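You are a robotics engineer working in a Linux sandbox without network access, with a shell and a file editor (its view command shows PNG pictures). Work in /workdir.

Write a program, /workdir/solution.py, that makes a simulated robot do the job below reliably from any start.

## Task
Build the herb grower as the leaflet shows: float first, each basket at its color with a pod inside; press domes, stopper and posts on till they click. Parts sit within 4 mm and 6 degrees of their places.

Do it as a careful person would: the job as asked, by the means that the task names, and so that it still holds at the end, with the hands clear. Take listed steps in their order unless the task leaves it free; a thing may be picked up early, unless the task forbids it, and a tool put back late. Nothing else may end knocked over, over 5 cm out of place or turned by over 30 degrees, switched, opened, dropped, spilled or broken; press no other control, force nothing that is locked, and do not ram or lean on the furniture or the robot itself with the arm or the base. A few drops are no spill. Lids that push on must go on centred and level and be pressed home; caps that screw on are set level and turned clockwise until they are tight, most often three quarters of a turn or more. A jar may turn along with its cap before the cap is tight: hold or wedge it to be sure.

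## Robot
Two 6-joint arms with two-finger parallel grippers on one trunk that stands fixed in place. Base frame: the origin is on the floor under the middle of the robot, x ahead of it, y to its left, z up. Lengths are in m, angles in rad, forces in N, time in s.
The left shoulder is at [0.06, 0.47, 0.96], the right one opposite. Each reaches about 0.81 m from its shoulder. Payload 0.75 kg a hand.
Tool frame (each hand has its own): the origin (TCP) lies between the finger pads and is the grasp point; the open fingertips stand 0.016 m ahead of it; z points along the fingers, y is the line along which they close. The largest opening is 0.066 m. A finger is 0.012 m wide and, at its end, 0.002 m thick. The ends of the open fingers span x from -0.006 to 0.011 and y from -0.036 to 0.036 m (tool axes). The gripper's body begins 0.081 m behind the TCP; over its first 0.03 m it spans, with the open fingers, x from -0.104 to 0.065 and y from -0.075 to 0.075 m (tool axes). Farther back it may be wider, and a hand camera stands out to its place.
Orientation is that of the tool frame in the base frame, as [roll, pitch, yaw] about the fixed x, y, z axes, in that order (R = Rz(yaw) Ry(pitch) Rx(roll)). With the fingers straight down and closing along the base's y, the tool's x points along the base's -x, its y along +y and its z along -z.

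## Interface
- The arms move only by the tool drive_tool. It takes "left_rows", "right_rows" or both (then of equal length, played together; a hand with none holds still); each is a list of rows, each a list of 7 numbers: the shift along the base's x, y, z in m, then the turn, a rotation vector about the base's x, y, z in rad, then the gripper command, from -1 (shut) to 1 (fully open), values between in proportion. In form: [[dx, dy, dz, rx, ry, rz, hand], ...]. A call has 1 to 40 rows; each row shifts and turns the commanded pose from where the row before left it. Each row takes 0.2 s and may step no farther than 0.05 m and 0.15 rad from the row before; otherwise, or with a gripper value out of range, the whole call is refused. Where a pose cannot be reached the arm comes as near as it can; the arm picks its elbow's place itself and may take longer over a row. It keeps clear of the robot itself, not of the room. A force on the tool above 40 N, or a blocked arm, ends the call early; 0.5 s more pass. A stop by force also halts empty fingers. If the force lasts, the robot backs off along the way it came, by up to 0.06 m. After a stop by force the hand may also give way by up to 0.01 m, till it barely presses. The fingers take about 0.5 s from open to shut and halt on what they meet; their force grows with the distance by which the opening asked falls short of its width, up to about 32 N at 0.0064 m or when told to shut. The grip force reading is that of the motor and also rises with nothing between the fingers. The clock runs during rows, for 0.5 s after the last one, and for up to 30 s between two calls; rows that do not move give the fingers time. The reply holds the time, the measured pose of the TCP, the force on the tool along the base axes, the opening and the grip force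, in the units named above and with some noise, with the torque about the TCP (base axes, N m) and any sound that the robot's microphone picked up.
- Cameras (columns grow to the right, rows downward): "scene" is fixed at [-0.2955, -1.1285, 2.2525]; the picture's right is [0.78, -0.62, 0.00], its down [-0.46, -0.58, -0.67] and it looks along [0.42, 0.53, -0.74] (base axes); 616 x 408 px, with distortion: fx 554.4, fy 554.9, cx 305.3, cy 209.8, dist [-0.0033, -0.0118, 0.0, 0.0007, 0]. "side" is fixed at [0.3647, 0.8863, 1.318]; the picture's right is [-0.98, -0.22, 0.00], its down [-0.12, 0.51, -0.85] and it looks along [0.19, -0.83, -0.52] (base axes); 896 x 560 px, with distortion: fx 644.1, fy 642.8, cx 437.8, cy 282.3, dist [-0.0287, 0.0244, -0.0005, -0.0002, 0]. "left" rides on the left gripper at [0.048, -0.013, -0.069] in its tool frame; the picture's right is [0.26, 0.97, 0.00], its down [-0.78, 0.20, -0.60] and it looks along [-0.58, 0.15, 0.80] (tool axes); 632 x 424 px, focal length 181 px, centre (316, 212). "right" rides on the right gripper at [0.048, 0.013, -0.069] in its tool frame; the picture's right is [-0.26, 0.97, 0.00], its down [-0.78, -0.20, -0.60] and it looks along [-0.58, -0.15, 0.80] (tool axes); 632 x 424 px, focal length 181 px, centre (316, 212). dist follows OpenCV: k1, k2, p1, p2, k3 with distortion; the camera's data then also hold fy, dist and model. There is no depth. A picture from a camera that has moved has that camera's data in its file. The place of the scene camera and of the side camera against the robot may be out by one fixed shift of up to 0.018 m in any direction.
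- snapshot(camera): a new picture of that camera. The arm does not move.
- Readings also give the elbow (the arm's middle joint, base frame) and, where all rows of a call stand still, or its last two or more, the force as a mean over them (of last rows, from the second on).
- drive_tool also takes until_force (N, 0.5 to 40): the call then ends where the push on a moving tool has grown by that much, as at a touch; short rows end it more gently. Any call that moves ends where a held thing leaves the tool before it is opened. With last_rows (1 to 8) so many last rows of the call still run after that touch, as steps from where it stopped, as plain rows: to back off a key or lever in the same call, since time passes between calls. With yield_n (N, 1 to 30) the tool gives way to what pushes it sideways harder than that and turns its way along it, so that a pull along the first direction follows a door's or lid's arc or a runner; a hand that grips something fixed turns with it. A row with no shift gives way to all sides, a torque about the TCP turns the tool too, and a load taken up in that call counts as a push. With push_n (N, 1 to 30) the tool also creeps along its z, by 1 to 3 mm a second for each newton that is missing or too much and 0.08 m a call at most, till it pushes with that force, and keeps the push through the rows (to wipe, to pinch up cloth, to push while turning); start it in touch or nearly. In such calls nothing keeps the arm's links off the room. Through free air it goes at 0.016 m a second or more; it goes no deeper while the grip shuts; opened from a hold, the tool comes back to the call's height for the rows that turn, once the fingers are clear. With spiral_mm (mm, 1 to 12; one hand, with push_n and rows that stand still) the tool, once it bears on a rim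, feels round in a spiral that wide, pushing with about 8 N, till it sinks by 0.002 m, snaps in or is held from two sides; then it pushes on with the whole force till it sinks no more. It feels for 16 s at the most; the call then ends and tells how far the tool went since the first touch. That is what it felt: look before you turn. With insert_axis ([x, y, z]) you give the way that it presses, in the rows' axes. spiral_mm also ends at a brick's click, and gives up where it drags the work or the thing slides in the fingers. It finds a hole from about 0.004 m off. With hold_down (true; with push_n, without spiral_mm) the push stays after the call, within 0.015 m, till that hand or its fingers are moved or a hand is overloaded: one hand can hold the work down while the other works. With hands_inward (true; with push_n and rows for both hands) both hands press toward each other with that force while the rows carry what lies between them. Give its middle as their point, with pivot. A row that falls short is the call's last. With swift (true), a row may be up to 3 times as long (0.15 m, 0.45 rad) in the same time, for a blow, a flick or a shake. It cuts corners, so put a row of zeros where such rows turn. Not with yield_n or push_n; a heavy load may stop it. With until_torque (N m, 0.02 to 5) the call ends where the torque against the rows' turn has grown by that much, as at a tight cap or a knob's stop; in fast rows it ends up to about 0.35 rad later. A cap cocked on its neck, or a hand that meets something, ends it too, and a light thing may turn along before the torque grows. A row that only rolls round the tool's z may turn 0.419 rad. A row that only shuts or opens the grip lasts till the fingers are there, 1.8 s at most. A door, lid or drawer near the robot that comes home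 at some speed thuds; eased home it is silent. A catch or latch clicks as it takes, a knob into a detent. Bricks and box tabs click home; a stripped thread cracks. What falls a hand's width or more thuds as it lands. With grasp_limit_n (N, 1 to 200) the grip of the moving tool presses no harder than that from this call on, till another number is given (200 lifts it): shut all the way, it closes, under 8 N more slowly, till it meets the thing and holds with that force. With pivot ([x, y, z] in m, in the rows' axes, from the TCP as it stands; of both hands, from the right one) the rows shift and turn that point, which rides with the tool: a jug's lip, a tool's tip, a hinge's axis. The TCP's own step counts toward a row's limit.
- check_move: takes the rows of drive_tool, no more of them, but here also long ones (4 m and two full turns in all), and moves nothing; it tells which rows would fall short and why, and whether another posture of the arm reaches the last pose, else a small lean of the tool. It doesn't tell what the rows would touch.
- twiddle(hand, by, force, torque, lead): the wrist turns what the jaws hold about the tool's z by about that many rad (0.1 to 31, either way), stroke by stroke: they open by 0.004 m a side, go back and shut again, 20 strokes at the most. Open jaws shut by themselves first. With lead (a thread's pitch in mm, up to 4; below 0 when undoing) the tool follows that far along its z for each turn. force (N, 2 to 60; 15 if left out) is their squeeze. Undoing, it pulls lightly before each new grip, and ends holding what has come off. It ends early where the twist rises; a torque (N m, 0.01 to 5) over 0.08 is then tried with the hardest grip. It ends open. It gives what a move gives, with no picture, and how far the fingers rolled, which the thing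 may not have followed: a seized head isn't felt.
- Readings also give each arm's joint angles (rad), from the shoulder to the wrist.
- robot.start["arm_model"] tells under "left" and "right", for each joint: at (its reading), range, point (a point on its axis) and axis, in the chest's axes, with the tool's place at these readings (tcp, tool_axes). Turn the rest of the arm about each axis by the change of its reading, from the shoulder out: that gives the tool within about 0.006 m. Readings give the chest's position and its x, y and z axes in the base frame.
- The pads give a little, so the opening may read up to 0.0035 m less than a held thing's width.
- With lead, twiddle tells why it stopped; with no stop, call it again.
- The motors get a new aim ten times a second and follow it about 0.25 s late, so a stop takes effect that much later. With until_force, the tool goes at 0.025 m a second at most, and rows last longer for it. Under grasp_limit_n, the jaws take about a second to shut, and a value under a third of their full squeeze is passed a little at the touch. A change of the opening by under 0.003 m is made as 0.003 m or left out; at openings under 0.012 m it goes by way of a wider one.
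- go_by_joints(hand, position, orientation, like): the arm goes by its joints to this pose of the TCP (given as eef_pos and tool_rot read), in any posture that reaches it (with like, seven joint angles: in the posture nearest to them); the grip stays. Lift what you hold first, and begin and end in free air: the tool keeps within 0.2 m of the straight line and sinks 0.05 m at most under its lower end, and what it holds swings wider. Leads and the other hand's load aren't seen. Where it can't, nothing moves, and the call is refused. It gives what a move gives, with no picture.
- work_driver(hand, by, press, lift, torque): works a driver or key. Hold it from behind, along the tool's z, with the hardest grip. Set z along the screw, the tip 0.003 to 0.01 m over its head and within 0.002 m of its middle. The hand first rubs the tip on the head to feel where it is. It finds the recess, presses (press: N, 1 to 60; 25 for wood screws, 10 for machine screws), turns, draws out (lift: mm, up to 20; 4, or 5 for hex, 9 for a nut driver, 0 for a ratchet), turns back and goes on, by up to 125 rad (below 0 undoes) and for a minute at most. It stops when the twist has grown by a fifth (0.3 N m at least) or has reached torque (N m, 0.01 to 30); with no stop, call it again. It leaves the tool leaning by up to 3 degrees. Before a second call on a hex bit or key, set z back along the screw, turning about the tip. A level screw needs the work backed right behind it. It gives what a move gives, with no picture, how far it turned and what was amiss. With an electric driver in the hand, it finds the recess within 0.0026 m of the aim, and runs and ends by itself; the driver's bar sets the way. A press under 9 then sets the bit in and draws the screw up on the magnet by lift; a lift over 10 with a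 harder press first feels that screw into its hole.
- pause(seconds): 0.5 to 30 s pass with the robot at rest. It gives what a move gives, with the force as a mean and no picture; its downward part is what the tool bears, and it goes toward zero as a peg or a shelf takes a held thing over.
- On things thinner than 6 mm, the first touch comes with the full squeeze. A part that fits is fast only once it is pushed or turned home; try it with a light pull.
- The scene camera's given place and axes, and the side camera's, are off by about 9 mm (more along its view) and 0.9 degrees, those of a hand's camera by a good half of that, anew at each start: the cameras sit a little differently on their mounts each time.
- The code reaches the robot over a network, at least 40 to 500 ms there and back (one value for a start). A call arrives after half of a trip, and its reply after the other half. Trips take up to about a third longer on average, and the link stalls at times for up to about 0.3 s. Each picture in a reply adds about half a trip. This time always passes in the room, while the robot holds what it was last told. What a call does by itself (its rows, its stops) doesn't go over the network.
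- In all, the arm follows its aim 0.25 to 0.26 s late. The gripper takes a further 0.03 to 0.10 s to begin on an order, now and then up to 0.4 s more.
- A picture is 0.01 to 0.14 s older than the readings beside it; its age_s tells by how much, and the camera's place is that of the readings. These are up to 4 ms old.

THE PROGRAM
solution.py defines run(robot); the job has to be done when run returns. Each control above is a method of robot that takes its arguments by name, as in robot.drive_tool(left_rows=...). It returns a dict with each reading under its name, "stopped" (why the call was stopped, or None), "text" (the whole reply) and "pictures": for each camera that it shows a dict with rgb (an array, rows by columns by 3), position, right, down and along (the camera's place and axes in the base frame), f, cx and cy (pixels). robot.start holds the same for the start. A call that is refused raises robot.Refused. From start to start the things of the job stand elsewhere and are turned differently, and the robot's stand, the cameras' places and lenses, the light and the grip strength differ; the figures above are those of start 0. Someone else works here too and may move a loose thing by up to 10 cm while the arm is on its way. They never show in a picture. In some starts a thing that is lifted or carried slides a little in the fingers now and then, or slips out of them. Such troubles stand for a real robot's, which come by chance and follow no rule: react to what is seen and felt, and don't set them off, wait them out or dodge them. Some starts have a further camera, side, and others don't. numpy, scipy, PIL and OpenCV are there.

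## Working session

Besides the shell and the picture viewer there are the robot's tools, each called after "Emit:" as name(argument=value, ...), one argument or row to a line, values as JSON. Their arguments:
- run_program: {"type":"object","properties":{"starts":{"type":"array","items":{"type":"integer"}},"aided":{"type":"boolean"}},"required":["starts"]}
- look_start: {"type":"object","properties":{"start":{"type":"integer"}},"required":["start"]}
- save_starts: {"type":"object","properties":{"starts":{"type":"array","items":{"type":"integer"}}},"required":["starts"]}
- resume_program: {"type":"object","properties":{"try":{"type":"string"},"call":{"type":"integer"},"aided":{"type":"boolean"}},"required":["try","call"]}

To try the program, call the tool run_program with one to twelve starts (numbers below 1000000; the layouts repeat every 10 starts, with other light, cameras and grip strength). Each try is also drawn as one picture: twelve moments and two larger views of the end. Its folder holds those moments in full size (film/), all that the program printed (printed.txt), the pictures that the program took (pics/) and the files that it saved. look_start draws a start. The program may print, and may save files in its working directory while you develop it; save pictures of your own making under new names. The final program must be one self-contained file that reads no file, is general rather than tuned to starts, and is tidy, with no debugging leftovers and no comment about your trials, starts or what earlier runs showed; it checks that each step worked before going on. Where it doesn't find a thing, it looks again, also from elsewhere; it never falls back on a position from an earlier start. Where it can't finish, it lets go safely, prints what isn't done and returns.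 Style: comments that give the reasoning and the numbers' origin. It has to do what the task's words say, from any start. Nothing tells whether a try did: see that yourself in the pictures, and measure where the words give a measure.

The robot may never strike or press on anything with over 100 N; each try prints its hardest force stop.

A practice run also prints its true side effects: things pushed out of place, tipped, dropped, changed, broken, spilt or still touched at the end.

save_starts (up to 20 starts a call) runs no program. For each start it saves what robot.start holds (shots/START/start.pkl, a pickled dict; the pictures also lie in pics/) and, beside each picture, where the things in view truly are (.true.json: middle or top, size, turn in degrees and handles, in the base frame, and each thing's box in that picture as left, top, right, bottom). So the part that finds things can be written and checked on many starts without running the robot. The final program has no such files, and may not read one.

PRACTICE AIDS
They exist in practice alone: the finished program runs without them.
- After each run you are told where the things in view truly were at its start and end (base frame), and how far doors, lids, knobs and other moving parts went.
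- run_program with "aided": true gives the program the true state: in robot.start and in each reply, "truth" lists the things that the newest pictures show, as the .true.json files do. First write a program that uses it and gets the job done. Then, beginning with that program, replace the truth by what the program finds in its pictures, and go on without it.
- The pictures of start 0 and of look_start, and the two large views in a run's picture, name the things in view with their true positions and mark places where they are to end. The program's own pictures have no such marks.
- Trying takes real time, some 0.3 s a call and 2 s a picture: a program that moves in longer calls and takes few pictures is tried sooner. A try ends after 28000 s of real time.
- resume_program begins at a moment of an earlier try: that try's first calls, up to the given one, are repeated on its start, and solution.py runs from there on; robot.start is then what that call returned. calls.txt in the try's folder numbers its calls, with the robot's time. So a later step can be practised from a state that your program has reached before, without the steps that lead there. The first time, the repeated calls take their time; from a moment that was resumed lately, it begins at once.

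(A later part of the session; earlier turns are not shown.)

```bash
cd /workdir && cat src/j_job.py src/c_parts.py
```

```text
# ---------------------------------------------------------------- the job

COLOURS = ("green", "purple", "yellow", "red")
REACH = 0.737               # from the shoulder to fingertips on the table, tilted by 45 degrees


class Job:
    def __init__(self, robot):
        self.arms = [Arm(robot, "left"), Arm(robot, "right")]
        self.room = Room()
        self.eyes, self.planner = Eyes(self.room, self.arms), Planner(self.room, self.arms)
        self.hands = Hands(self.room, self.eyes)
        self.trough, self.deck = Thing("trough", TROUGH, ["white"]), Thing("deck", DECK, ["bamboo"])
        self.lamp, self.float = Thing("lamp bar", LAMP, ["white"]), Thing("float", FLOAT, ["cork", "orange"])
        self.stopper = Thing("stopper", STOPPER, ["blue"])
        self.baskets = [Thing(f"{colour} basket", BASKET, [colour]) for colour in COLOURS]
        self.pods = [Thing("pod", POD, ["peat"]) for _ in COLOURS]
        self.domes = [Thing("dome", DOME, ["clear"]) for _ in COLOURS]
        self.posts = [Thing("post", POST) for _ in SOCKETS]
        self.trays = [Thing("small tray", SMALL_TRAY, ["grey", "clear"]),
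                      Thing("large tray", LARGE_TRAY, ["grey", "clear", "bamboo"])]
        self.leaflet = Thing("leaflet", LEAFLET, ["white"])
        self.sockets = [Seat("socket", self.trays[1:], (*socket, PLATE), 17.5, 10) for socket in SOCKETS]
        self.ears = [Seat("post", [self.trough], (x, 0, EAR_TOP - POST_PIN), POST_PIN, 10, clicks=True)
                     for x in (-EAR_X, EAR_X)]
        self.room.stands = self.sockets + self.ears
        self.left_to_do, self.drags = ["everything"], 0
        self.good_place = None                  # the trough's pose when it was last judged within reach

    def take_stock(self):
        """Calibrates the arms and finds all things, the large and plain ones first."""
        eyes, room, views = self.eyes, self.room, []
        for arm in self.arms:
            self.hands.rise(arm, max(1.04 - arm.tcp[2], 0.005))
        singles = [self.leaflet, self.trough, self.deck, self.lamp, *self.baskets, self.float, self.stopper]
        kinds = [[thing] for thing in singles] + [self.pods, self.trays[:1], self.domes, self.trays[1:], self.posts]
        for _ in range(3):
            views += eyes.survey()
            firmness = calibrate(self.arms, views)
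            for k, alike in enumerate(kinds):
                if k == 0 or alike and alike[0].shape is DOME:
                    for arm in self.arms:
                        arm.paints = paints_of([view for view in views if view.arm is arm], self.trays[0])
                kinds[k] = alike and eyes.locate(alike, self.places_for(alike, views), views)
            if not any(kinds):
                break
        else:
            missing = [thing.name for alike in kinds for thing in alike]
            raise Trouble(f"these are nowhere to be seen: {', '.join(missing)}")
        recalibrate(self.arms, views, [thing for thing in room.things if thing is not self.leaflet], firmness)
        say('recalibrated', np.array([arm.errors for arm in self.arms]) * 1000)  #dev
        for thing in room.things:
            thing.pose = levelled(thing)
        room.table, room.work = np.mean([tray.pose[2, 3] for tray in self.trays]), [self.trough]
        # The lamp bar looks the same either way round; it is taken to lie as the deck beside it does.
        if self.lamp.pose[:3, 0] @ self.deck.pose[:3, 0] < 0:
            self.lamp.pose = self.lamp.pose @ pose(R=turn(2, np.pi))
        order = eyes.label_colours(self.deck, views, COLOURS)
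        self.baskets = [self.baskets[COLOURS.index(colour)] for colour in order]
        note('stock', views[-1], [], room)  #dev

    def places_for(self, alike, views):
        """The large tray is mostly covered and the posts have no colour, so what they are next to leads to them."""
        shape, tray = alike[0].shape, self.trays[1]
        if shape is LEAFLET:
            return leaflet_guesses(views, self.room.table)
        if shape is POST:
            return [] if tray.pose is None else [socket.pose for socket in self.sockets]
        if shape is LARGE_TRAY:
            return [] if self.deck.pose is None else [self.deck.pose @ pose([0, -0.062, -0.020])]
        return self.eyes.candidates(alike[0], views, *WORK_PLACE, len(alike) + (2 if shape.round else 4))

    def stages(self):
        """The leaflet's steps: for each seat the parts that fit it. A seat's depth is how far its part
        goes into it, and its slack a small share of that, above the 2 mm by which heights are in doubt."""
        trough, deck = [self.trough], [self.deck]
        return [[(Seat("float", trough, (*STEM_HOLE, FLOOR), 34, 7), [self.float])],
                [(Seat("deck", trough, (0, 0, RIM), 28, 4), deck)],
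                [(Seat(basket.name, deck, (*hole, PLATE - FLANGE), FLANGE, 6), [basket])
                 for basket, hole in zip(self.baskets, BASKET_HOLES)],
                [(Seat(f"pod in the {basket.name}", [basket], (0, 0, 3), 29, 7, slides=26), self.pods)
                 for basket in self.baskets],
                [(Seat(f"dome on the {basket.name}", [basket], (0, 0, COLLAR), 12, 5, clicks=True), self.domes)
                 for basket in self.baskets],
                [(Seat("stopper", deck, (*FILL_HOLE, PLATE - PLUG), PLUG, 5.5, clicks=True), [self.stopper])],
                [(ear, self.posts) for ear in self.ears],
                [(Seat("lamp bar", self.posts, (0, 0, POST_SHOULDER), 16.5, 5.5), [self.lamp])]]

    def nearest_arm(self, thing):
        return min(self.arms, key=lambda arm: norm(arm.shoulder - thing.middle) + 0.3 * norm(arm.tcp - thing.middle))

    def trough_stands_well(self):
        """Whether the trough's ears are still where they were judged, give or take what the arms disagree by."""
        return bool(self.trough.views) and self.good_place is not None and all(
            norm(place(self.trough.pose, ear.point) - place(self.good_place, ear.point)) < 0.015 for ear in self.ears)

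    def place_trough(self):
        """Drags the trough nearer if the deck, a post or the lamp bar would hardly reach it."""
        loads = [(self.deck, pose(RIM * MM * UP)), (self.lamp, pose((EAR_TOP - POST_PIN + POST_SHOULDER) * MM * UP))]
        loads += [(post, pose(ear.point)) for post, ear in zip(self.posts, self.ears)]
        while not self.trough_stands_well():
            self.eyes.inspect(self.trough, self.nearest_arm(self.trough))
            goal = self.planner.better_place(self.trough, loads)
            if goal is None or self.drags == 6:
                self.good_place = self.trough.pose
            else:
                self.drags, self.trough.views = self.drags + 1, []
                self.hands.drag(self.trough, self.planner.wall_pinch(self.trough, goal), goal)

    def recover(self, thing):
        """After a mishap the part is looked at anew, and also for whether it has left the hand."""
        thing.views = []
        for arm in self.arms:
            if arm.held:
                arm.ease()
                if arm.opening < 2 * MM:
                    arm.held, thing.askew, thing.rested = None, False, False
                    thing.pose = thing.shape.resting(thing.middle * [1, 1, 0] + self.room.table * UP)
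                    self.hands.rise(arm, 0.03)

    def fetch(self, basket):
        """Rolls a basket nearer that lies too far off to be gripped. The float, held by its stem, serves
        as a longer finger."""
        arm = min(self.arms, key=lambda arm: norm(arm.shoulder - basket.middle))
        for _ in range(16):
            holder = next((arm for arm in self.arms if arm.held), None)
            doubt = 0 if basket.views else 0.015
            if norm((basket.middle - arm.shoulder)[:2]) + doubt < REACH or abs(basket.pose[2, 2]) > 0.5:
                return
            try:
                if not holder:
                    self.place_trough()
                if not basket.views:
                    self.eyes.inspect(basket, holder or arm)
                elif not holder and not self.float.views:
                    self.eyes.inspect(self.float, self.nearest_arm(self.float))
                else:
                    rolled, way = self.planner.rolling(basket, arm)
                    move = self.planner.next_move(self.float, way[0])
                    say('fetch', move.arm.name, bool(holder), move.last, move.cost)  #dev
                    if not holder:
                        self.hands.pick(self.float, move)
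                    elif move.last:
                        self.hands.roll(basket, move, rolled, way)
                    else:
                        self.hands.set_down(holder, move.tool, holder.hold)
            except Trouble as trouble:
                say('TROUBLE', trouble)  #dev
                self.recover(self.float)

    def advance(self, thing, seat):
        """One step of the part's way to its seat."""
        holder = next((arm for arm in self.arms if arm.held is thing), None)
        anchor = self.eyes.anchor
        if holder and not anchor.views and not thing.shape.round:
            self.hands.put_back(holder)         # a long part hides too much to search with it in hand
        elif anchor is self.trough and not holder and not self.trough_stands_well():
            self.place_trough()
        elif not anchor.views:
            self.eyes.inspect(anchor, holder or self.nearest_arm(anchor))
        elif holder:
            try:
                move = self.planner.next_move(thing, seat.release)
            except Trouble:
                self.hands.put_back(holder)
                raise
            say('place', thing.name, move.arm.name, move.last, move.cost)  #dev
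            self.hands.insert(move, seat) if move.last else self.hands.set_down(holder, move.tool, holder.hold)
        elif not thing.views:
            self.eyes.inspect(thing, self.nearest_arm(thing))
        elif seat.holds(thing):
            self.room.work.append(thing)
        else:
            move = self.planner.pick(thing, seat.release)
            say('pick', thing.name, move.arm.name, move.cost)  #dev
            # A long part will hide its seat, so that is measured first.
            unseen = [base for base in seat.bases if move.last and not thing.shape.round and not base.seen_by(move.arm)]
            if unseen:
                (self.eyes.inspect if unseen[0] is anchor else self.eyes.measure)(unseen[0], move.arm)
            elif not thing.seen_by(move.arm):
                self.eyes.inspect(thing, move.arm)
            else:
                self.hands.pick(thing, move)

    def secure(self, thing, seat):
        """Presses on a part till it clicks. One that sits well and has stood three hard presses is in."""
        if not self.eyes.anchor.views:
            self.eyes.inspect(self.eyes.anchor, self.nearest_arm(thing))
        move, clicks = self.planner.pushing(thing), [arm.clicks for arm in self.arms]
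        if thing.shape is POST:
            self.eyes.measure(thing, move.arm)
            pressed = bool(thing.views) and seat.holds(thing)
            if pressed:
                self.hands.drive_in(thing, seat, self.planner.pushing(thing))
        else:
            pressed = self.hands.poke(thing, seat, move)
        thing.clicked, thing.presses = clicks != [arm.clicks for arm in self.arms], thing.presses + pressed
        if thing.clicked:
            thing.askew = False
        elif pressed and thing.presses >= 3 and not thing.askew:
            print(f"The {seat.name} sits in its place, but no click was heard.")
        else:
            self.room.work.remove(thing)
            raise Trouble(f"the {thing.name} does not click")

    def mount(self, thing, seat):
        steps = iter(range(80))
        for patience in reversed(range(14)):
            try:
                while thing not in self.room.work:
                    if next(steps, None) is None:
                        raise Trouble(f"the {thing.name} does not get to its place")
                    self.advance(thing, seat)
                if seat.clicks and not thing.clicked:
                    self.secure(thing, seat)
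                return
            except Trouble as trouble:
                say('TROUBLE', trouble)  #dev
                self.recover(thing)
                if not patience:
                    raise

    def centre_lamp(self):
        """The posts have over 4 mm of play at their tops. The deck sits within 1.5 mm of the trough's
        middle and is measured to 0.7 mm, so the bar has to be within 1.8 mm of the deck's."""
        for patience in reversed(range(5)):
            off = (self.deck.middle - self.lamp.middle) * [1, 1, 0]
            say('lamp off', off * 1000)  #dev
            if norm(off) < 1.8 * MM:
                return
            if not patience:
                raise Trouble(f"the lamp bar stays {norm(off) / MM:.1f} mm off the middle")
            move = self.planner.next_move(self.lamp, self.lamp.pose)
            with contextlib.suppress(Trouble):
                self.hands.drag(self.lamp, move, shifted(self.lamp.pose, off))
            self.eyes.measure(self.lamp, move.arm)

    def rank(self, thing):
        """Standing parts go first and near ones before far ones: that makes room round the others."""
        return (lean_of(thing.pose) > 0.5) + norm(self.nearest_arm(thing).shoulder - thing.middle)

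    def build(self):
        self.take_stock()
        stages = self.stages()
        stages = [stages[k] for k in globals().get('ONLY', range(8))]  #dev
        self.left_to_do = [seat.name for stage in stages for seat, _ in stage]
        for basket in self.baskets:
            self.fetch(basket)
        for stage in stages:
            while stage:
                pairs = [(seat, thing) for seat, parts in stage for thing in parts if thing not in self.room.work]
                seat, thing = min(pairs, key=lambda pair: self.rank(pair[1]))
                say('=====', seat.name)  #dev
                if thing.shape is LAMP and (self.posts[1].middle - self.posts[0].middle) @ self.trough.pose[:3, 0] < 0:
                    self.posts.reverse()
                self.mount(thing, seat)
                stage[:] = [entry for entry in stage if entry[0] is not seat]
                self.left_to_do.remove(seat.name)
        self.left_to_do = ["centring the lamp bar"]
        self.centre_lamp()

    def clear_away(self):
        for arm in sorted(self.arms, key=lambda arm: not arm.held):
            try:
                if arm.held:
                    self.hands.put_away(arm)
                self.eyes.park(arm)
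            except Trouble as trouble:
                print(f"The {arm.name} hand stays where it is: {trouble}.")


def run(robot):
    robot = Log(robot)  #dev
    job = Job(robot)
    try:
        job.build()
    except Exception as trouble:            # whatever it was, the hands still have to be freed
        import traceback; traceback.print_exc()  #dev
        print(f"Stopped because {trouble}. Not done: {', '.join(job.left_to_do)}.")
    job.clear_away()


# The kit and its two trays, as measured in close pictures. Weights are in N. Most feet have a
# 2 mm chamfer, so the lowest edge that shows lies that much above the support.
EAR_X, EAR_TOP, RIM, FLOOR, PLATE = 141, 50, 66, 6, 8
FLANGE, COLLAR, POST_PIN, POST_SHOULDER, PLUG = 43, 46, 18, 158, 8.5
CONE_TIP = -45.5            # where the line through a basket's foot and flange meets its axis
STEM_HOLE, FILL_HOLE = (103, 22), (103, -22)
BASKET_HOLES = [(x, 8) for x in (-100, -48, 4, 56)]
LABELS = [(x, -34) for x, _ in BASKET_HOLES]
RACK_HOLES = [(x, -92) for x in (-114, -38, 38, 114)]
SOCKETS = [(-50, -105), (50, -105)]
TROUGH = Shape(Slab(2, RIM, rounded(260, 110, 11), rounded(249, 99, 6)),
               Turned(ring(35.5, 30, FLOOR, 40), *STEM_HOLE),
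               *[Turned(ring(26.4, 10, 2, EAR_TOP), x) for x in (-EAR_X, EAR_X)],
               hidden=[Slab(0, FLOOR, rounded(256, 106, 9))],
               grasps=[pinch([x, y, RIM - 10], heading + flip, tilt, 10, 5.5, 24)
                       for x, y, heading in [(x, y, 0) for x in range(-100, 101, 25) for y in (-52.2, 52.2)]
                       + [(x, y, 90) for x in (-127.2, 127.2) for y in (-27, 27)]
                       for flip in (0, 180) for tilt in range(-40, 41, 10)])
# The deck is wider than the hand, so a finger goes into each of two neighbouring holes.
DECK = Shape(Slab(2, PLATE, rounded(260, 110, 11), circle(10.5, *STEM_HOLE), circle(23, *FILL_HOLE),
                  *[circle(34, *hole) for hole in BASKET_HOLES]),
             marks=[lines_at(rounded(45.5, 25.5, 0.1, *label), PLATE) for label in LABELS], weight=1.2, rests=[(0, 20)],
             grasps=[pinch([x + 26, y, 4], heading, tilt, 11, 18.5, 19, ((x + 26) / 80) ** 2)
                     for x, y in BASKET_HOLES[:3] for heading in (-90, 90) for tilt in range(-40, 41, 10)])
LAMP = Shape(Slab(2, 14, rounded(310, 40, 11), circle(9.6, -EAR_X), circle(9.6, EAR_X)), weight=1.2, rests=[(0, 20)],
             grasps=[pinch([x, 0, 7], heading, tilt, 10, 40, 16, (x / 22) ** 2)
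                     for x in range(-40, 41, 10) for heading in (0, 180) for tilt in range(-40, 41, 10)])
BASKET = Shape(Turned([(0, 0), (11.1, 0.7), (15.6, FLANGE), (21.4, FLANGE), (21.4, COLLAR), (17.4, COLLAR), (17.4, 58),
                       (14.2, 58), (13.3, FLANGE), (9, 3), (0, 3)]), rests=[(0, 8), (76, 2), (180, 2)],
               grasps=round_grasps(COLLAR + 2.5, 34.8, (FLANGE + 1.5, 42.8), (12, 26)), squeeze=12)
POD = Shape(Turned([(0, 0), (6.5, 0), (8.4, 2), (12.4, 46.5), (0, 47)]), marks=[lines_at(circle(6), 47.5)],
            rests=[(0, 6), (85, 4), (180, 4)], grasps=round_grasps(35, 24.5, (38, 24.5), (14, 20)), squeeze=6)
DOME = Shape(Capped(20.2, 13), marks=[lines_at(circle(35.2), 0)], clear=True, rests=[(0, 6), (180, 4)],
             grasps=round_grasps(3, 41), pushes=pushes_on(32), squeeze=30)
FLOAT = Shape(Turned([(0, 0), (11.5, 0), (13.5, 2), (13.5, 20.5), (3.7, 22.5), (3.7, 84), (0, 84)]),
              rests=[(0, 6), (90, 2)], grasps=round_grasps(66, 7.4, (45, 7.4), (11, 27)), squeeze=15)
STOPPER = Shape(Turned([(0, 0), (9.8, 0), (11.7, 2), (11.7, PLUG), (14.7, PLUG), (14.7, 21), (0, 22)]),
                rests=[(0, 4), (90, 2), (180, 4)], grasps=round_grasps(PLUG + 2, 29.4, (14, 29.4)),
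                pushes=pushes_on(21.5))
# Tilted far back, the camera would look down the post and not see how it sits in the fingers.
POST = Shape(Turned([(0, 0), (4.3, 0), (4.3, POST_PIN), (7.4, POST_PIN), (7.4, POST_SHOULDER), (4.2, POST_SHOULDER),
                     (4.2, 172.5), (2.5, 174.5), (0, 174.5)]), weight=0.5, rests=[(0, 6), (90, 2)],
             grasps=round_grasps(110, 14.8, (100, 14.8), back=10), pushes=pushes_on(POST_SHOULDER + 2.5, 8.4))
LEAFLET = Shape(Slab(-2, 0, rounded(306, 422, 0.1, 153)))       # it stands at 61 degrees
SMALL_TRAY = Shape(Slab(0, 8, rounded(330, 250, 14)),
                   Slab(50, 54, rounded(310, 52, 0.1, 0, -92), *[circle(34, *hole) for hole in RACK_HOLES]),
                   *[Turned(ring(32, 21, 8, 22), x, -22) for x, _ in RACK_HOLES],
                   hidden=[Slab(8, 50, rounded(6, 52, 0.1, x, -92)) for x in (-152, 152)])
LARGE_TRAY = Shape(Slab(0, 8, rounded(330, 250, 14)), *[Turned(ring(23, 11, 8, 25.5), *socket) for socket in SOCKETS],
                   hidden=[Slab(8, 20, rounded(8, 180, 0.1, x, 20)) for x in (-107, 107)])
```

```bash
cd /workdir && cat src/a_head.py src/b_arm.py
```

```text
"""Builds the herb grower: float, deck, baskets, pods, domes, stopper, posts and lamp bar.

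Lengths are in metres and angles in radians; a pose is a 4 x 4 matrix in the base frame.
"""
import contextlib
import copy
import functools
import itertools
import re

import cv2
import numpy as np
from scipy.linalg import block_diag
from scipy.ndimage import map_coordinates
from scipy.sparse import coo_matrix
from scipy.sparse.csgraph import connected_components
from scipy.spatial import ConvexHull
from scipy.spatial.transform import Rotation

MM = 1e-3
DEG = np.pi / 180
UP = np.array([0.0, 0.0, 1.0])


class Trouble(Exception):
    """A step that did not work; the caller looks again and tries once more."""


# ---------------------------------------------------------------- geometry

def turn(axis, angle):
    """Rotation matrices about axis 0, 1 or 2, for an angle or an array of angles."""
    angle = np.asarray(angle, float)
    i, j = (axis + 1) % 3, (axis + 2) % 3
    R = np.zeros(angle.shape + (3, 3))
    R[..., axis, axis] = 1
    R[..., i, i] = R[..., j, j] = np.cos(angle)
    R[..., j, i] = np.sin(angle)
    R[..., i, j] = -R[..., j, i]
    return R


def pose(position=(0, 0, 0), R=np.eye(3)):
    position, R = np.asarray(position, float), np.asarray(R, float)
    T = np.zeros(np.broadcast_shapes(position.shape[:-1], R.shape[:-2]) + (4, 4))
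    T[..., :3, :3], T[..., :3, 3], T[..., 3, 3] = R, position, 1
    return T


def inverse(T):
    R = np.swapaxes(T[..., :3, :3], -1, -2)
    return pose(-(R @ T[..., :3, 3:])[..., 0], R)


def carry(T, points):
    """Points of a frame (n x 3) in the axes that its pose, or each of its poses, is given in."""
    return np.asarray(points, float) @ np.swapaxes(T[..., :3, :3], -1, -2) + T[..., None, :3, 3]


def place(T, point):
    return T[..., :3, :3] @ np.asarray(point, float) + T[..., :3, 3]


def shifted(T, shift):
    return pose(T[..., :3, 3] + shift, T[..., :3, :3])


def spin(vector):
    return Rotation.from_rotvec(vector).as_matrix()


def spin_of(R):
    return Rotation.from_matrix(R).as_rotvec()


def nudged(T, step):
    """The pose shifted by step[:3] and turned about its own origin by step[3:]."""
    return pose(T[..., :3, 3] + step[..., :3], spin(step[..., 3:]) @ T[..., :3, :3])


def gap(A, B):
    """The step that takes pose A to pose B."""
    R = B[..., :3, :3] @ np.swapaxes(A[..., :3, :3], -1, -2)
    return np.concatenate([B[..., :3, 3] - A[..., :3, 3], spin_of(R)], -1)


def norm(v):
    return np.linalg.norm(v, axis=-1)


def unit(v):
    return v / np.maximum(norm(v), 1e-12)[..., None]


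def combinations(*ranges):
    """One flat array for each range, which together run through all their combinations."""
    return [values.ravel() for values in np.meshgrid(*ranges)]


def heading_of(T):
    return np.arctan2(T[1, 0], T[0, 0])


def lean_of(T):
    """Angle between a frame's z and the vertical."""
    return np.arccos(np.clip(T[2, 2], -1, 1))


def laid_flat(T, height):
    """A pose with the same place and heading, but level and at a height."""
    return pose([*T[:2, 3], height], turn(2, heading_of(T)))


def tool_axes(heading, tilt):
    """Fingers down, closing level, with the camera looking toward the heading. A positive tilt
    swings the fingers forward, which lowers the camera and lengthens the reach."""
    return turn(2, heading) @ turn(1, np.pi - np.asarray(tilt))




# ---------------------------------------------------------------- the arms

# Link lengths as in robot.start["arm_model"]: upper arm (with its sideways kink), forearm, hand.
UPPER_ARM = np.array([0.0595, 0.0, 0.300])
FOREARM, HAND = 0.300, 0.1997
# The model's joint ranges less a margin. The elbow stays bent and the wrist kinked, because a
# straight one turns a millimetre of command into a large swing of the joints.
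JOINT_RANGE = np.array([[-2.0, 2.0], [-1.7, 1.222], [0.50, 2.9], [-1.5, 1.5], [0.22, 2.12], [-2.97, 2.97]])
# The joints are position servos with dry friction. Their stiffness is in N m/rad; the rest is from
# moving them to and fro in free air: the lead (rad) by which a command must run ahead before a joint
# follows, and how that lead and the joint's sag grow with each N m of the arm's own weight.
STIFFNESS = np.array([43.0, 200.0, 230.0, 10.4, 37.0, 10.4])
LEAD = np.array([2.6, 4.3, 7.7, 2.2, 2.8, 3.0]) * 1e-3
LEAD_PER_TORQUE = np.array([0, 1.25, 0, 0, 0, 0]) * 1e-3
SAG_PER_TORQUE = np.array([0, 2.6, 2.0, 7.0, 5.0, 0]) * 1e-3
FULL_OPENING = 0.066


class Arm:
    """One arm. All poses and joint angles that pass in and out of this class are the true ones,
    that is the readings corrected by the calibration."""

    def __init__(self, robot, name):
        self.robot, self.name = robot, name
        self.side = s = 1 if name == "left" else -1
        self.stated_shoulder = np.add(robot.start["arm_model"][name]["point"][1], robot.start["chest position"])
        self.stated_mount = pose([0.04775, -0.01266 * s, -0.06938], Rotation.from_matrix(np.transpose(
            [[0.2561 * s, 0.9666, 0], [-0.7761, 0.2056 * s, -0.5962], [-0.5763, 0.1528 * s, 0.8028]])).as_matrix())
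        self.errors = np.zeros(15)              # what the calibration finds; see ARM_ERRORS
        self.picture, self.camera_shifts = robot.start["pictures"][name], []
        self.paints = None                      # the paints as its camera sees them
        self.grip = 1.0
        # The thing in the hand; its pose in the tool frame, by the latest picture and as it was
        # taken; the move that took it.
        self.held, self.hold, self.first_hold, self.took = None, None, None, None
        self.clicks = 0                         # how many have been heard
        self.take_reading(robot.start)
        self.lose_command()

    # -- kinematics

    @property
    def shoulder(self):
        return self.stated_shoulder + self.errors[12:]

    def links(self, q):
        """Tool pose, and a point on and the direction of each joint's axis."""
        q = np.asarray(q, float)
        s = -self.side              # the left arm is the right one's mirror image
        waist = turn(2, s * q[..., 0])
        upper = waist @ turn(1, q[..., 1])
        fore = upper @ turn(1, q[..., 2])
        rolled = fore @ turn(2, s * q[..., 3])
        hand = rolled @ turn(1, q[..., 4]) @ turn(2, s * q[..., 5])
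        elbow = self.shoulder + upper @ UPPER_ARM
        wrist = elbow + FOREARM * fore[..., 2]
        shoulder = np.broadcast_to(self.shoulder, wrist.shape)
        points = np.stack([shoulder, shoulder, elbow, wrist, wrist, wrist], -2)
        axes = np.stack([s * waist[..., 2], waist[..., 1], waist[..., 1],
                         s * fore[..., 2], rolled[..., 1], s * hand[..., 2]], -2)
        return pose(wrist + HAND * hand[..., 2], hand), points, axes

    def fk(self, q):
        return self.links(q)[0]

    def ik(self, T):
        """Joint angles for tool poses, elbow up; beyond reach the elbow comes out straight."""
        s = -self.side
        wrist = T[..., :3, 3] - HAND * T[..., :3, 2] - self.shoulder
        upper, kink = norm(UPPER_ARM), np.arctan2(UPPER_ARM[0], UPPER_ARM[2])
        bend = np.arccos(np.clip(((wrist ** 2).sum(-1) - upper ** 2 - FOREARM ** 2) / (2 * upper * FOREARM), -1, 1))
        azimuth = np.arctan2(wrist[..., 1], wrist[..., 0])
        lift = (np.arctan2(norm(wrist[..., :2]), wrist[..., 2])
                - np.arctan2(FOREARM * np.sin(bend), upper + FOREARM * np.cos(bend)))
        M = np.swapaxes(turn(2, azimuth) @ turn(1, lift + bend), -1, -2) @ T[..., :3, :3]
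        return np.stack([s * azimuth, lift - kink, bend + kink, s * np.arctan2(M[..., 1, 2], M[..., 0, 2]),
                         np.arccos(np.clip(M[..., 2, 2], -1, 1)), s * np.arctan2(M[..., 2, 1], -M[..., 2, 0])], -1)

    def slack(self, q):
        """How far joint angles stay inside their ranges; below 0 they are out of reach."""
        read = q - self.errors[:6]
        return np.minimum(read - JOINT_RANGE[:, 0], JOINT_RANGE[:, 1] - read).min(-1)

    def camera_at(self, read, errors):
        """The hand camera's pose at these joint readings if the arm had these errors."""
        T = self.fk(read + errors[..., :6]) @ nudged(self.stated_mount, errors[..., 6:12])
        return shifted(T, errors[..., 12:] - self.errors[12:])

    def give(self, q, force, at=(0, 0, 0)):
        """How far the joints yield to a force on a point of the tool frame."""
        T, points, axes = self.links(q)
        return (np.cross(place(T, at)[..., None, :] - points, force[..., None, :]) * axes).sum(-1) / STIFFNESS

    def rest(self, q):
        """How far beyond its command each joint comes to rest, and by how much more or less through friction."""
        T, points, axes = self.links(q)
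        elbow, wrist = points[..., 2, :], points[..., 3, :]
        torque = 0
        for joint, middle, weight in ((1, (self.shoulder + elbow) / 2, 7.8), (2, (elbow + wrist) / 2, 7.8),
                                      (5, place(T, [0, 0, -0.11]), 8.8)):
            moment = (np.cross(middle[..., None, :] - points, -weight * UP) * axes).sum(-1)
            torque = torque + moment * (np.arange(6) <= joint)
        load = self.give(q, -self.held.shape.weight * UP) if self.held else 0
        return SAG_PER_TORQUE * torque + load, LEAD + LEAD_PER_TORQUE * np.abs(torque)

    # -- readings

    def take_reading(self, reply):
        self.reply = reply
        # The position reading is finer than the joints', the joints' turn finer than the angles'.
        joints = np.delete(reply[self.name + "_joint angles"], 2)
        self.read = self.ik(pose(reply[self.name + "_eef_pos"] + self.errors[12:], self.fk(joints)[:3, :3]))
        self.opening = reply[self.name + "_grip_width"]
        if self.held:
            self.held.pose = self.tool @ self.hold

    @property
    def q(self):
        return self.read + self.errors[:6]

    @property
    def tool(self):
        return self.fk(self.q)

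    @property
    def tcp(self):
        return self.tool[:3, 3]

    def listen(self, reply):
        self.clicks += bool(re.search("heard:.*(snap|click)", reply["text"]))
        return reply

    def look(self):
        self.picture = picture = self.listen(self.robot.snapshot(camera=self.name))["pictures"][self.name]
        axes = Rotation.from_matrix(np.transpose([picture["right"], picture["down"], picture["along"]])).as_matrix()
        stated = pose(picture["position"], axes) @ inverse(self.stated_mount)
        # The camera's stated place is the freshest reading there is, but for a fixed shift.
        self.camera_shifts.append(stated[:3, 3] - self.reply[self.name + "_eef_pos"])
        return View(self, picture, self.ik(shifted(stated, self.errors[12:] - np.median(self.camera_shifts, 0))))

    def imagine(self, T):
        """The view from another tool pose, to tell what it would show; its pixels mean nothing."""
        return View(self, self.picture, self.ik(T) - self.errors[:6])

    # -- commands

    def lose_command(self):
        """Rows count from the robot's last command, which it does not tell. At first and after a
        stop it is only known to be near the tool; the next moves show where."""
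        self.command = self.read - self.rest(self.read)[0]
        self.command_variance = 20.0            # in units of one move's own scatter, squared
        self.drag = np.zeros(6)                 # which way each joint was last pulled, -1 to 1

    def send(self, commands, grip=None, **options):
        """Plays joint commands, one a row, with a new grip from the second row on. Returns the text
        of what ended the call early, if anything."""
        poses = [self.fk(self.command)]
        for T in self.fk(commands):
            last = poses[-1]
            step = gap(last, T)
            pieces = int(max(norm(step[:3]) / 0.048, norm(step[3:]) / 0.145)) + 1
            poses += [nudged(last, step * k / pieces) for k in range(1, pieces + 1)]
        poses = np.array(poses)
        rows = np.c_[gap(poses[:-1], poses[1:]).round(7), np.full(len(poses) - 1, self.grip)]
        if grip is not None:
            rows[1:, 6] = self.grip = grip
        self.command = commands[-1]
        for part in np.array_split(rows, (len(rows) + 39) // 40):
            reply = self.listen(self.robot.drive_tool(**{self.name + "_rows": part.tolist()}, **options))
            self.take_reading(reply)
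            if reply["stopped"] or "out of reach" in reply["text"]:
                self.lose_command()
                return reply["stopped"] or "out of reach"
        return None

    def paced(self, start, path, pace):
        """A path cut into rows of pace metres, easing in and out."""
        path = np.vstack([start, path])
        steps = gap(self.fk(path[:-1]), self.fk(path[1:]))
        length = np.r_[0, np.cumsum(np.maximum(norm(steps[:, :3]), 0.33 * norm(steps[:, 3:])) + 1e-9)]
        marks = [0.0]
        while marks[-1] < length[-1]:
            done = marks[-1]
            marks.append(done + min(pace, 5 * MM + 1.2 * done, 2 * MM + 0.55 * (length[-1] - done)))
        return np.transpose([np.interp(marks[1:], length, angles) for angles in path.T])

    def follow(self, *paths, pace=0.03, free=True, push=0):
        """Runs along paths of joint angles, each joint's command leading by its friction. In free air
        the place where the arm comes to rest corrects the idea of where the command lies. push adds
        to the commands, to press."""
        rows = self.q[None]
        for path in paths:
            rows = np.vstack([rows, self.paced(rows[-1], path, pace)])
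        rows = rows - self.errors[:6]
        # A joint turns round only for more than 1 mrad, which is about the noise of its reading.
        drags, turning = [], rows[0]
        for row in rows[1:]:
            moved = (np.abs(row - turning) > 1e-3) | ((row - turning) * self.drag > 0) & (np.abs(self.drag) == 1)
            self.drag = np.where(moved, np.sign(row - turning), self.drag)
            turning = np.where(moved, row, turning)
            drags.append(self.drag)
        sag, lead = self.rest(rows[1:])
        commands = rows[1:] - sag + lead * np.array(drags) + push
        start = self.read
        stop = self.send(np.vstack([commands, commands[-1]]))
        if free and not stop:
            # Only a joint that did move tells where its command is; one that stuck only bounds it.
            miss = self.read - rows[-1]
            slid = ((self.read - start) * self.drag > 1.5e-3) | (miss * self.drag < 0)
            beyond = miss - np.clip(miss, lead[-1] * (self.drag - 1), lead[-1] * (self.drag + 1))
            gain = self.command_variance / (self.command_variance + 1)
            self.command = self.command + gain * np.where(slid, miss, beyond)
            self.command_variance = gain + 0.04
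        return stop

    def line(self, target, start=None):
        """Joint angles along the straight way to a tool pose."""
        start = self.tool if start is None else start
        step = gap(start, target)
        count = int(max(norm(step[:3]) / 0.005, norm(step[3:]) / 0.03)) + 1
        return self.ik(nudged(start, step * np.linspace(0, 1, count + 1)[1:, None]))

    def swing(self, q, start=None):
        """Joint angles along the way that turns each joint evenly."""
        start = self.q if start is None else start
        return np.linspace(start, q, int(np.abs(q - start).max() / 0.025) + 2)[1:]

    def settle(self, target, within=1.0 * MM, tries=3):
        """Corrects the last millimetres to a pose in free air. Each move scatters by 0.7 mm."""
        for _ in range(tries):
            miss = gap(self.tool, target)
            if norm(miss[:2]) < within and abs(miss[2]) < 2 * within and norm(miss[3:]) < 12 * within:
                break
            self.follow(self.line(target), pace=0.008)

    def press(self, over, force, at):
        """Bears down with a force, at a point of the tool frame, keeping over a pose. The joints'
        commands run ahead by just what that force bends them, so that nothing pushes sideways."""
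        target = shifted(over, (self.tcp[2] - over[2, 3] - 1.5 * MM) * UP)
        return self.follow(self.line(target), pace=1 * MM, free=False, push=self.give(self.q, -force * UP, at))

    def ease(self):
        """Takes the joints' commands back to where friction alone holds the arm still."""
        self.drag = np.zeros(6)
        return self.send(np.tile(self.read - self.rest(self.read)[0], (4, 1)))

    def set_opening(self, width, **options):
        self.send(np.tile(self.command, (4, 1)), float(np.clip(2 * width / FULL_OPENING - 1, -1, 1)), **options)

    def shut(self, force):
        self.set_opening(0, grasp_limit_n=force)
```

```bash
cd /workdir && sed -n 150,228p src/c_shape.py && cat src/c_view.py && cat dev/mem.py && free -m && nproc
```

```text
    return grasps + [pinch([0, 0, height], 0, side * tilt, 5, diameter, cost=0.2)
                     for height, diameter in girths for tilt in range(75, 151, 15) for side in (1, -1)]


def pushes_on(height, width=0):
    """Ways to press on a round thing at a height: the lower corner of the fingertips bears on its axis,
    or, with the fingers shut on a pin of that width, on the shoulder beside the pin."""
    pushes = []
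    for tilt in range(-40, 41, 5):
        R, corner = tool_axes(0, tilt * DEG), TIP + [np.clip(tilt / 3, -TIP_REACH, TIP_REACH), 0, 0]
        pushes.append(Grasp(pose((height * UP - R @ corner) * MM, R), width * MM, 3 * width * MM))
    return pushes


class Shape:
    """A part's solids and the lines printed on it. Its origin is the middle of its foot. rests lists
    the ways it may be found: by how many degrees it leans, and how high its support usually is."""

    def __init__(self, *solids, marks=(), hidden=(), clear=False, weight=0.1, rests=((0, 0),),
                 grasps=(), pushes=(), squeeze=32):
        self.solids, self.clear, self.weight = solids + tuple(hidden), clear, weight
        self.grasps, self.pushes, self.squeeze = list(grasps), list(pushes), squeeze
        self.shown, self.rests = solids, [(lean * DEG, height * MM) for lean, height in rests]
        self.round = len(solids) == 1 and isinstance(solids[0], Turned)
        self.lines = np.vstack([solid.lines for solid in solids] + list(marks))
        corners = np.vstack([solid.box for solid in self.solids]) * MM
        self.box = np.array([corners.min(0), corners.max(0)])
        self.middle, self.height = self.box.mean(0), self.box[1, 2]
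        self.radius = norm(self.box[1] - self.middle)
        # Points all over it, some 8 mm apart, to tell what it would touch.
        points = np.vstack([self.lines[:, :3]] + [solid.limbs(np.array([*eye, 0]))[:, :3]
                                                   for solid in solids for eye in ((1, 0), (0, 1))])
        self.skin = points[np.unique(np.round(points / (8 * MM)), axis=0, return_index=True)[1]]

    def distance(self, points):
        return np.min([solid.distance(points) for solid in self.solids], axis=0)

    def edges(self, eye):
        return np.vstack([self.lines] + [solid.limbs(eye) for solid in self.shown])

    def resting(self, spot, lean=0.0, yaw=0.0):
        """Its pose with its middle over a spot of a level surface, leaning toward the yaw."""
        R = turn(2, yaw) @ turn(1, lean)
        lowest = (self.lines[:, :3] @ turn(1, lean)[2]).min() if lean else 0
        return pose(spot - R @ self.middle * [1, 1, 0] - lowest * UP, R)


class Thing:
    def __init__(self, name, shape, paints=(), T=None, riders=()):
        self.name, self.shape, self.paints, self.pose = name, shape, paints, T
        self.riders = riders    # what is mounted on it, with poses in its frame
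        self.views = []         # close pictures of it where it is now
        self.clicked, self.presses = False, 0
        self.askew = False      # it may sit otherwise than believed, so it has to be set down and taken anew
        self.rested = False     # it has been set down on a level place
        self.home = None        # where a long part was first taken from
        self.doubts = 0         # how often a close look found it less clearly than usual
        self.tried = []         # the tool's axes in the tries to take it that have just failed
        self.snags = 0          # how often the fingers have just closed on a wider part of it than meant

    def seen_by(self, arm):
        """The two arms disagree by a few millimetres, so each measures for itself what it handles."""
        return len(self.views) > 1 and self.views[0].arm is arm

    def at(self, T):
        return Thing(self.name, self.shape, self.paints, T, self.riders)

    @property
    def middle(self):
        return place(self.pose, self.shape.middle)

    def distance(self, points, beyond=0.02):
        """Signed distances of points from the thing; for those farther off, just a bound."""
        local = (points - self.pose[:3, 3]) @ self.pose[:3, :3]
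        distance = np.maximum(self.shape.box[0] - local, local - self.shape.box[1]).max(-1)
        near = distance < beyond
        if near.any():
            distance[near] = self.shape.distance(local[near])
        return distance


# ---------------------------------------------------------------- pictures

# A finger's blade and its root, as fitted to their outline in the hand camera's pictures: corners
# in tool x, y beyond the pad, and tool z.
FINGER = [np.array(corners) * MM for corners in (
    [(x, y, 16.8) for x in (-1.7, 9) for y in (-1, 2.7)] + [(-22, 3.5, -42), (23, 2, -32), (19, 24.5, -35)],
    [(-20, 4, -42), (-16, 11, -91), (39, 3, -66), (19, -1, -36),
     (24, 12, -43), (22.5, 34, -40), (36, 12, -68), (-14, 47, -72)])]

# Colours as measured in pictures, against the camera's white: the logarithms of red/green, of
# blue/green and of the brightness, then how far each varies with the shading.
PAINTS = {"white": (0.0, -0.01, -0.15, 0.035, 0.035, 0.2), "grey": (-0.015, 0.045, -0.72, 0.03, 0.03, 0.3),
          "clear": (-0.09, 0.04, -0.5, 0.03, 0.03, 0.2), "table": (0.155, -0.135, -1.0, 0.045, 0.045, 0.25),
          "peat": (0.28, -0.22, -1.4, 0.05, 0.05, 0.35), "bamboo": (0.14, -0.34, -0.31, 0.05, 0.07, 0.15),
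          "cork": (0.27, -0.38, -0.7, 0.06, 0.07, 0.3), "orange": (0.68, -0.65, -1.06, 0.15, 0.15, 0.3),
          "green": (-0.48, -0.62, -1.4, 0.18, 0.25, 0.6), "purple": (0.3, 0.65, -1.25, 0.13, 0.22, 0.6),
          "yellow": (0.22, -0.9, -0.9, 0.11, 0.25, 0.55), "red": (1.0, -0.03, -1.45, 0.33, 0.12, 0.6),
          "blue": (-0.42, 0.45, -1.15, 0.12, 0.12, 0.55), "other": (0.0, 0.0, -1.5, 0.6, 0.6, 1.2)}
LIT_TRAY = (-0.025, 0.048, -0.58)           # the open part of a tray, likewise


def hue_of(rgb):
    shade = np.log(np.asarray(rgb, np.float32) + 8)
    return shade @ np.float32([[1, 0, 1 / 3], [-1, -1, 1 / 3], [0, 1, 1 / 3]])


class View:
    """A hand camera's picture, with the joint readings that it was taken at."""

    def __init__(self, arm, picture, read):
        self.arm, self.read, self.opening = arm, read, arm.opening
        self.rgb = np.ascontiguousarray(picture["rgb"][..., :3])
        self.f, self.centre = picture["f"], np.array([picture["cx"], picture["cy"]]) - 0.5
        self.labels = self.labelled = None
        self.update()

    def tone(self):
        """On a log scale a step counts the same in light and shade. Colour counts double, as the
        clear domes differ from the tray in little else."""
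        shade = np.log(self.rgb.astype(np.float32) + 30)
        return 2 * shade - shade.mean(-1, keepdims=True)

    def update(self):
        self.tool = self.arm.fk(self.read + self.arm.errors[:6])
        self.camera = self.arm.camera_at(self.read, self.arm.errors)
        self.eye = self.camera[:3, 3]
        self.clear = np.zeros(self.rgb.shape[:2], np.uint8)
        self.clear[2:-2, 2:-2] = 1
        for piece, side in itertools.product(FINGER, (1, -1)):
            corners = (piece + [0, self.opening / 2, 0]) * [1, side, 1]
            pixels = np.clip(self.project(carry(self.tool, corners))[0], -2e4, 2e4)
            cv2.fillConvexPoly(self.clear, cv2.convexHull(np.int32(pixels)), 0)

    def from_tool(self):
        """The same picture in the tool's frame, where a held post keeps its place. Its top stands in
        front of the fingers, so they mask nothing."""
        view = copy.copy(self)
        view.tool, view.camera = pose(), inverse(self.tool) @ self.camera
        view.eye, view.clear = view.camera[:3, 3], np.pad(np.ones_like(self.clear[2:-2, 2:-2]), 2)
        return view

    def shows(self, paints):
        """Whether each pixel's likeliest paint is one of these."""
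        if self.labelled is not self.arm.paints:
            hue = hue_of(cv2.GaussianBlur(self.rgb, (3, 3), 0))
            costs = [cv2.transform(np.square(hue - paint[:3]), 0.5 / np.square([paint[3:]])) + np.log(paint[3:]).sum()
                     for paint in self.arm.paints]
            self.labels, self.labelled = np.argmin(costs, 0).astype(np.uint8), self.arm.paints
            self.labels[(self.rgb.min(-1) > 215) & (self.rgb.max(-1) > 250)] = list(PAINTS).index("white")
        return np.isin(list(PAINTS), paints)[self.labels]

    def project(self, points):
        """Pixels and depths of points."""
        local = (points - self.eye) @ self.camera[:3, :3]
        depth = np.maximum(local[..., 2], 1e-6)
        return self.centre + self.f * local[..., :2] / depth[..., None], depth

    def rays(self, pixels):
        flat = (np.asarray(pixels, float) - self.centre) / self.f
        return unit(np.concatenate([flat, np.ones_like(flat[..., :1])], -1) @ self.camera[:3, :3].T)

    def at(self, image, pixels):
        """An image's nearest values at pixels; those outside it take the border's."""
        column = np.clip(pixels[..., 0] + 0.5, 0, image.shape[1] - 1).astype(int)
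        return image[np.clip(pixels[..., 1] + 0.5, 0, image.shape[0] - 1).astype(int), column]

    def unhidden(self, points, things):
        """Which points no thing stands in front of."""
        steps = np.r_[np.arange(1, 30, 2), np.arange(30, 340, 4)] * MM
        toward, seen = unit(self.eye - points), np.ones(len(points), bool)
        for thing in things:
            # Most things are nowhere near the sight lines, and of the others only the box needs walking through.
            near = np.flatnonzero(seen & (norm(np.cross(thing.middle - points, toward)) < thing.shape.radius))
            if len(near):
                start, along = carry(inverse(thing.pose), points[near]), toward[near] @ thing.pose[:3, :3] + 1e-12
                ends = np.sort((thing.shape.box[:, None] - start) / along, 0)
                enter, leave = np.maximum(ends[0].max(1), 0), np.minimum(ends[1].min(1), norm(self.eye - points[near]))
                far = enter[:, None] + steps[steps < (leave - enter).max()]
                ray, k = np.nonzero(far < leave[:, None])
                seen[near[ray[thing.shape.distance(start[ray] + far[ray, k, None] * along[ray]) < -0.3 * MM]]] = False
        return seen

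    def edges(self, thing, others):
        """The thing's edges that this picture can show: their points, and the normals of the planes
        through them and the eye."""
        rows = thing.shape.edges(place(inverse(thing.pose), self.eye))
        points = carry(thing.pose, rows[:, :3])
        planes = np.cross(rows[:, 3:] @ thing.pose[:3, :3].T, unit(points - self.eye))
        pixels, depth = self.project(points)
        keep = (self.at(self.clear, pixels) > 0) & (depth > 0.03) & (norm(planes) > 0.2)
        screens = [other for other in others if other is not thing] + [thing] * (not thing.shape.clear)
        keep[keep] = self.unhidden(points[keep], screens)
        return points[keep], unit(planes[keep])

    def steps_near(self, points, planes, reach):
        """Looks across each edge for a step in the picture, about reach pixels to either side.
        Returns how far off it is (pixels), how sure it is (0 to 1), and pixels per metre there."""
        pixels, depth = self.project(points)
        across = (planes @ self.camera[:3, :3])[:, :2]
        scale, across = self.f / depth / norm(across), unit(across)
        offsets = np.arange(-int(4 * reach + 4), int(4 * reach + 5)) / 2
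        line = pixels[:, None] + offsets[:, None] * across[:, None]
        beside = (across[:, ::-1] * [1, -1])[:, None]
        tone = sum(cv2.remap(self.tone, np.float32(line + k * beside), None, cv2.INTER_LINEAR) for k in (-1, 0, 1)) / 3
        step = norm(tone[:, 3:] - tone[:, :-3]) * (self.at(self.clear, line[:, 3:]) & self.at(self.clear, line[:, :-3]))
        before, here, after, offsets = step[:, :-2], step[:, 1:-1], step[:, 2:], offsets[2:-3] + 0.25
        # Grain makes steps of about 0.03; from 0.1 on a step is surely an edge.
        sure = ((here > before) & (here >= after) & (before > 0) & (after > 0)) * here ** 2 / (here ** 2 + 0.07 ** 2)
        best = (sure * here ** 0.3 * np.exp(-0.5 * (offsets / reach) ** 2)).argmax(1)
        before, here, after, sure = (a[np.arange(len(best)), best] for a in (before, here, after, sure))
        peak = 0.25 * (after - before) / np.maximum(2 * here - before - after, 1e-6)       # of a parabola through them
        return offsets[best] + peak * (sure > 0), sure, scale
# replay with memory trace: mem.py RUN [file]
import sys,os,time,resource,numpy as np,cv2
sys.path.insert(0,'/workdir'); import util
d='/workdir/runs/'+sys.argv[1]; L=util.calls(d); P=util.pics(d,load=False)
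print('before',rss())
G={}; exec(compile(open(sys.argv[2] if len(sys.argv)>2 else '/tmp/final.py').read(),'final','exec'),G); print('loaded',rss())
class Done(BaseException): pass
class R:
    class Refused(Exception): pass
    def __init__(s):
        s.start=L[0][2]; s.k=0; s.p=0; s.top=0; s.worst=0
        for c,p in s.start['pictures'].items(): p['rgb']=cv2.imread(f'{d}/pics/000_{c}.png')[...,::-1].copy()
    def __getattr__(s,name):
        def f(**kw):
            s.k+=1
            if s.k>=len(L): raise Done
            n,k0,rep=L[s.k]; ok=n==name and set(kw)==set(k0)
            for key in kw if ok else ():
                if key.endswith('rows'):
                    ok=np.shape(kw[key])==np.shape(k0[key])
                    if ok: e=np.abs(np.subtract(kw[key],k0[key])).max(); s.worst=max(s.worst,e); ok=e<3e-4
            if peak()>s.top+25 or s.k%150==0: s.top=peak(); print(s.k,rep.get('time_s'),'rss',rss(),'peak',s.top,flush=True)
            if not ok: print('DIFFERS at call',s.k,'t',rep.get('time_s'),name,n,s.worst); raise Done
            if name=='snapshot':
                c=kw['camera']; rep=dict(rep,pictures={c:dict(rep['pictures'][c],rgb=cv2.imread(P[s.p]['file'])[...,::-1].copy())}); s.p+=1
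            return rep
        return f
r=R(); t=time.time()
try: G['run'](r); print('same to the end',r.k,len(L)-1,'worst',r.worst)
except Done: pass
print('secs',round(time.time()-t),'rss',rss(),'peak',peak())
               total        used        free      shared  buff/cache   available
Mem:            3984         383        3400          13         479        3601
Swap:              0           0           0
2
```

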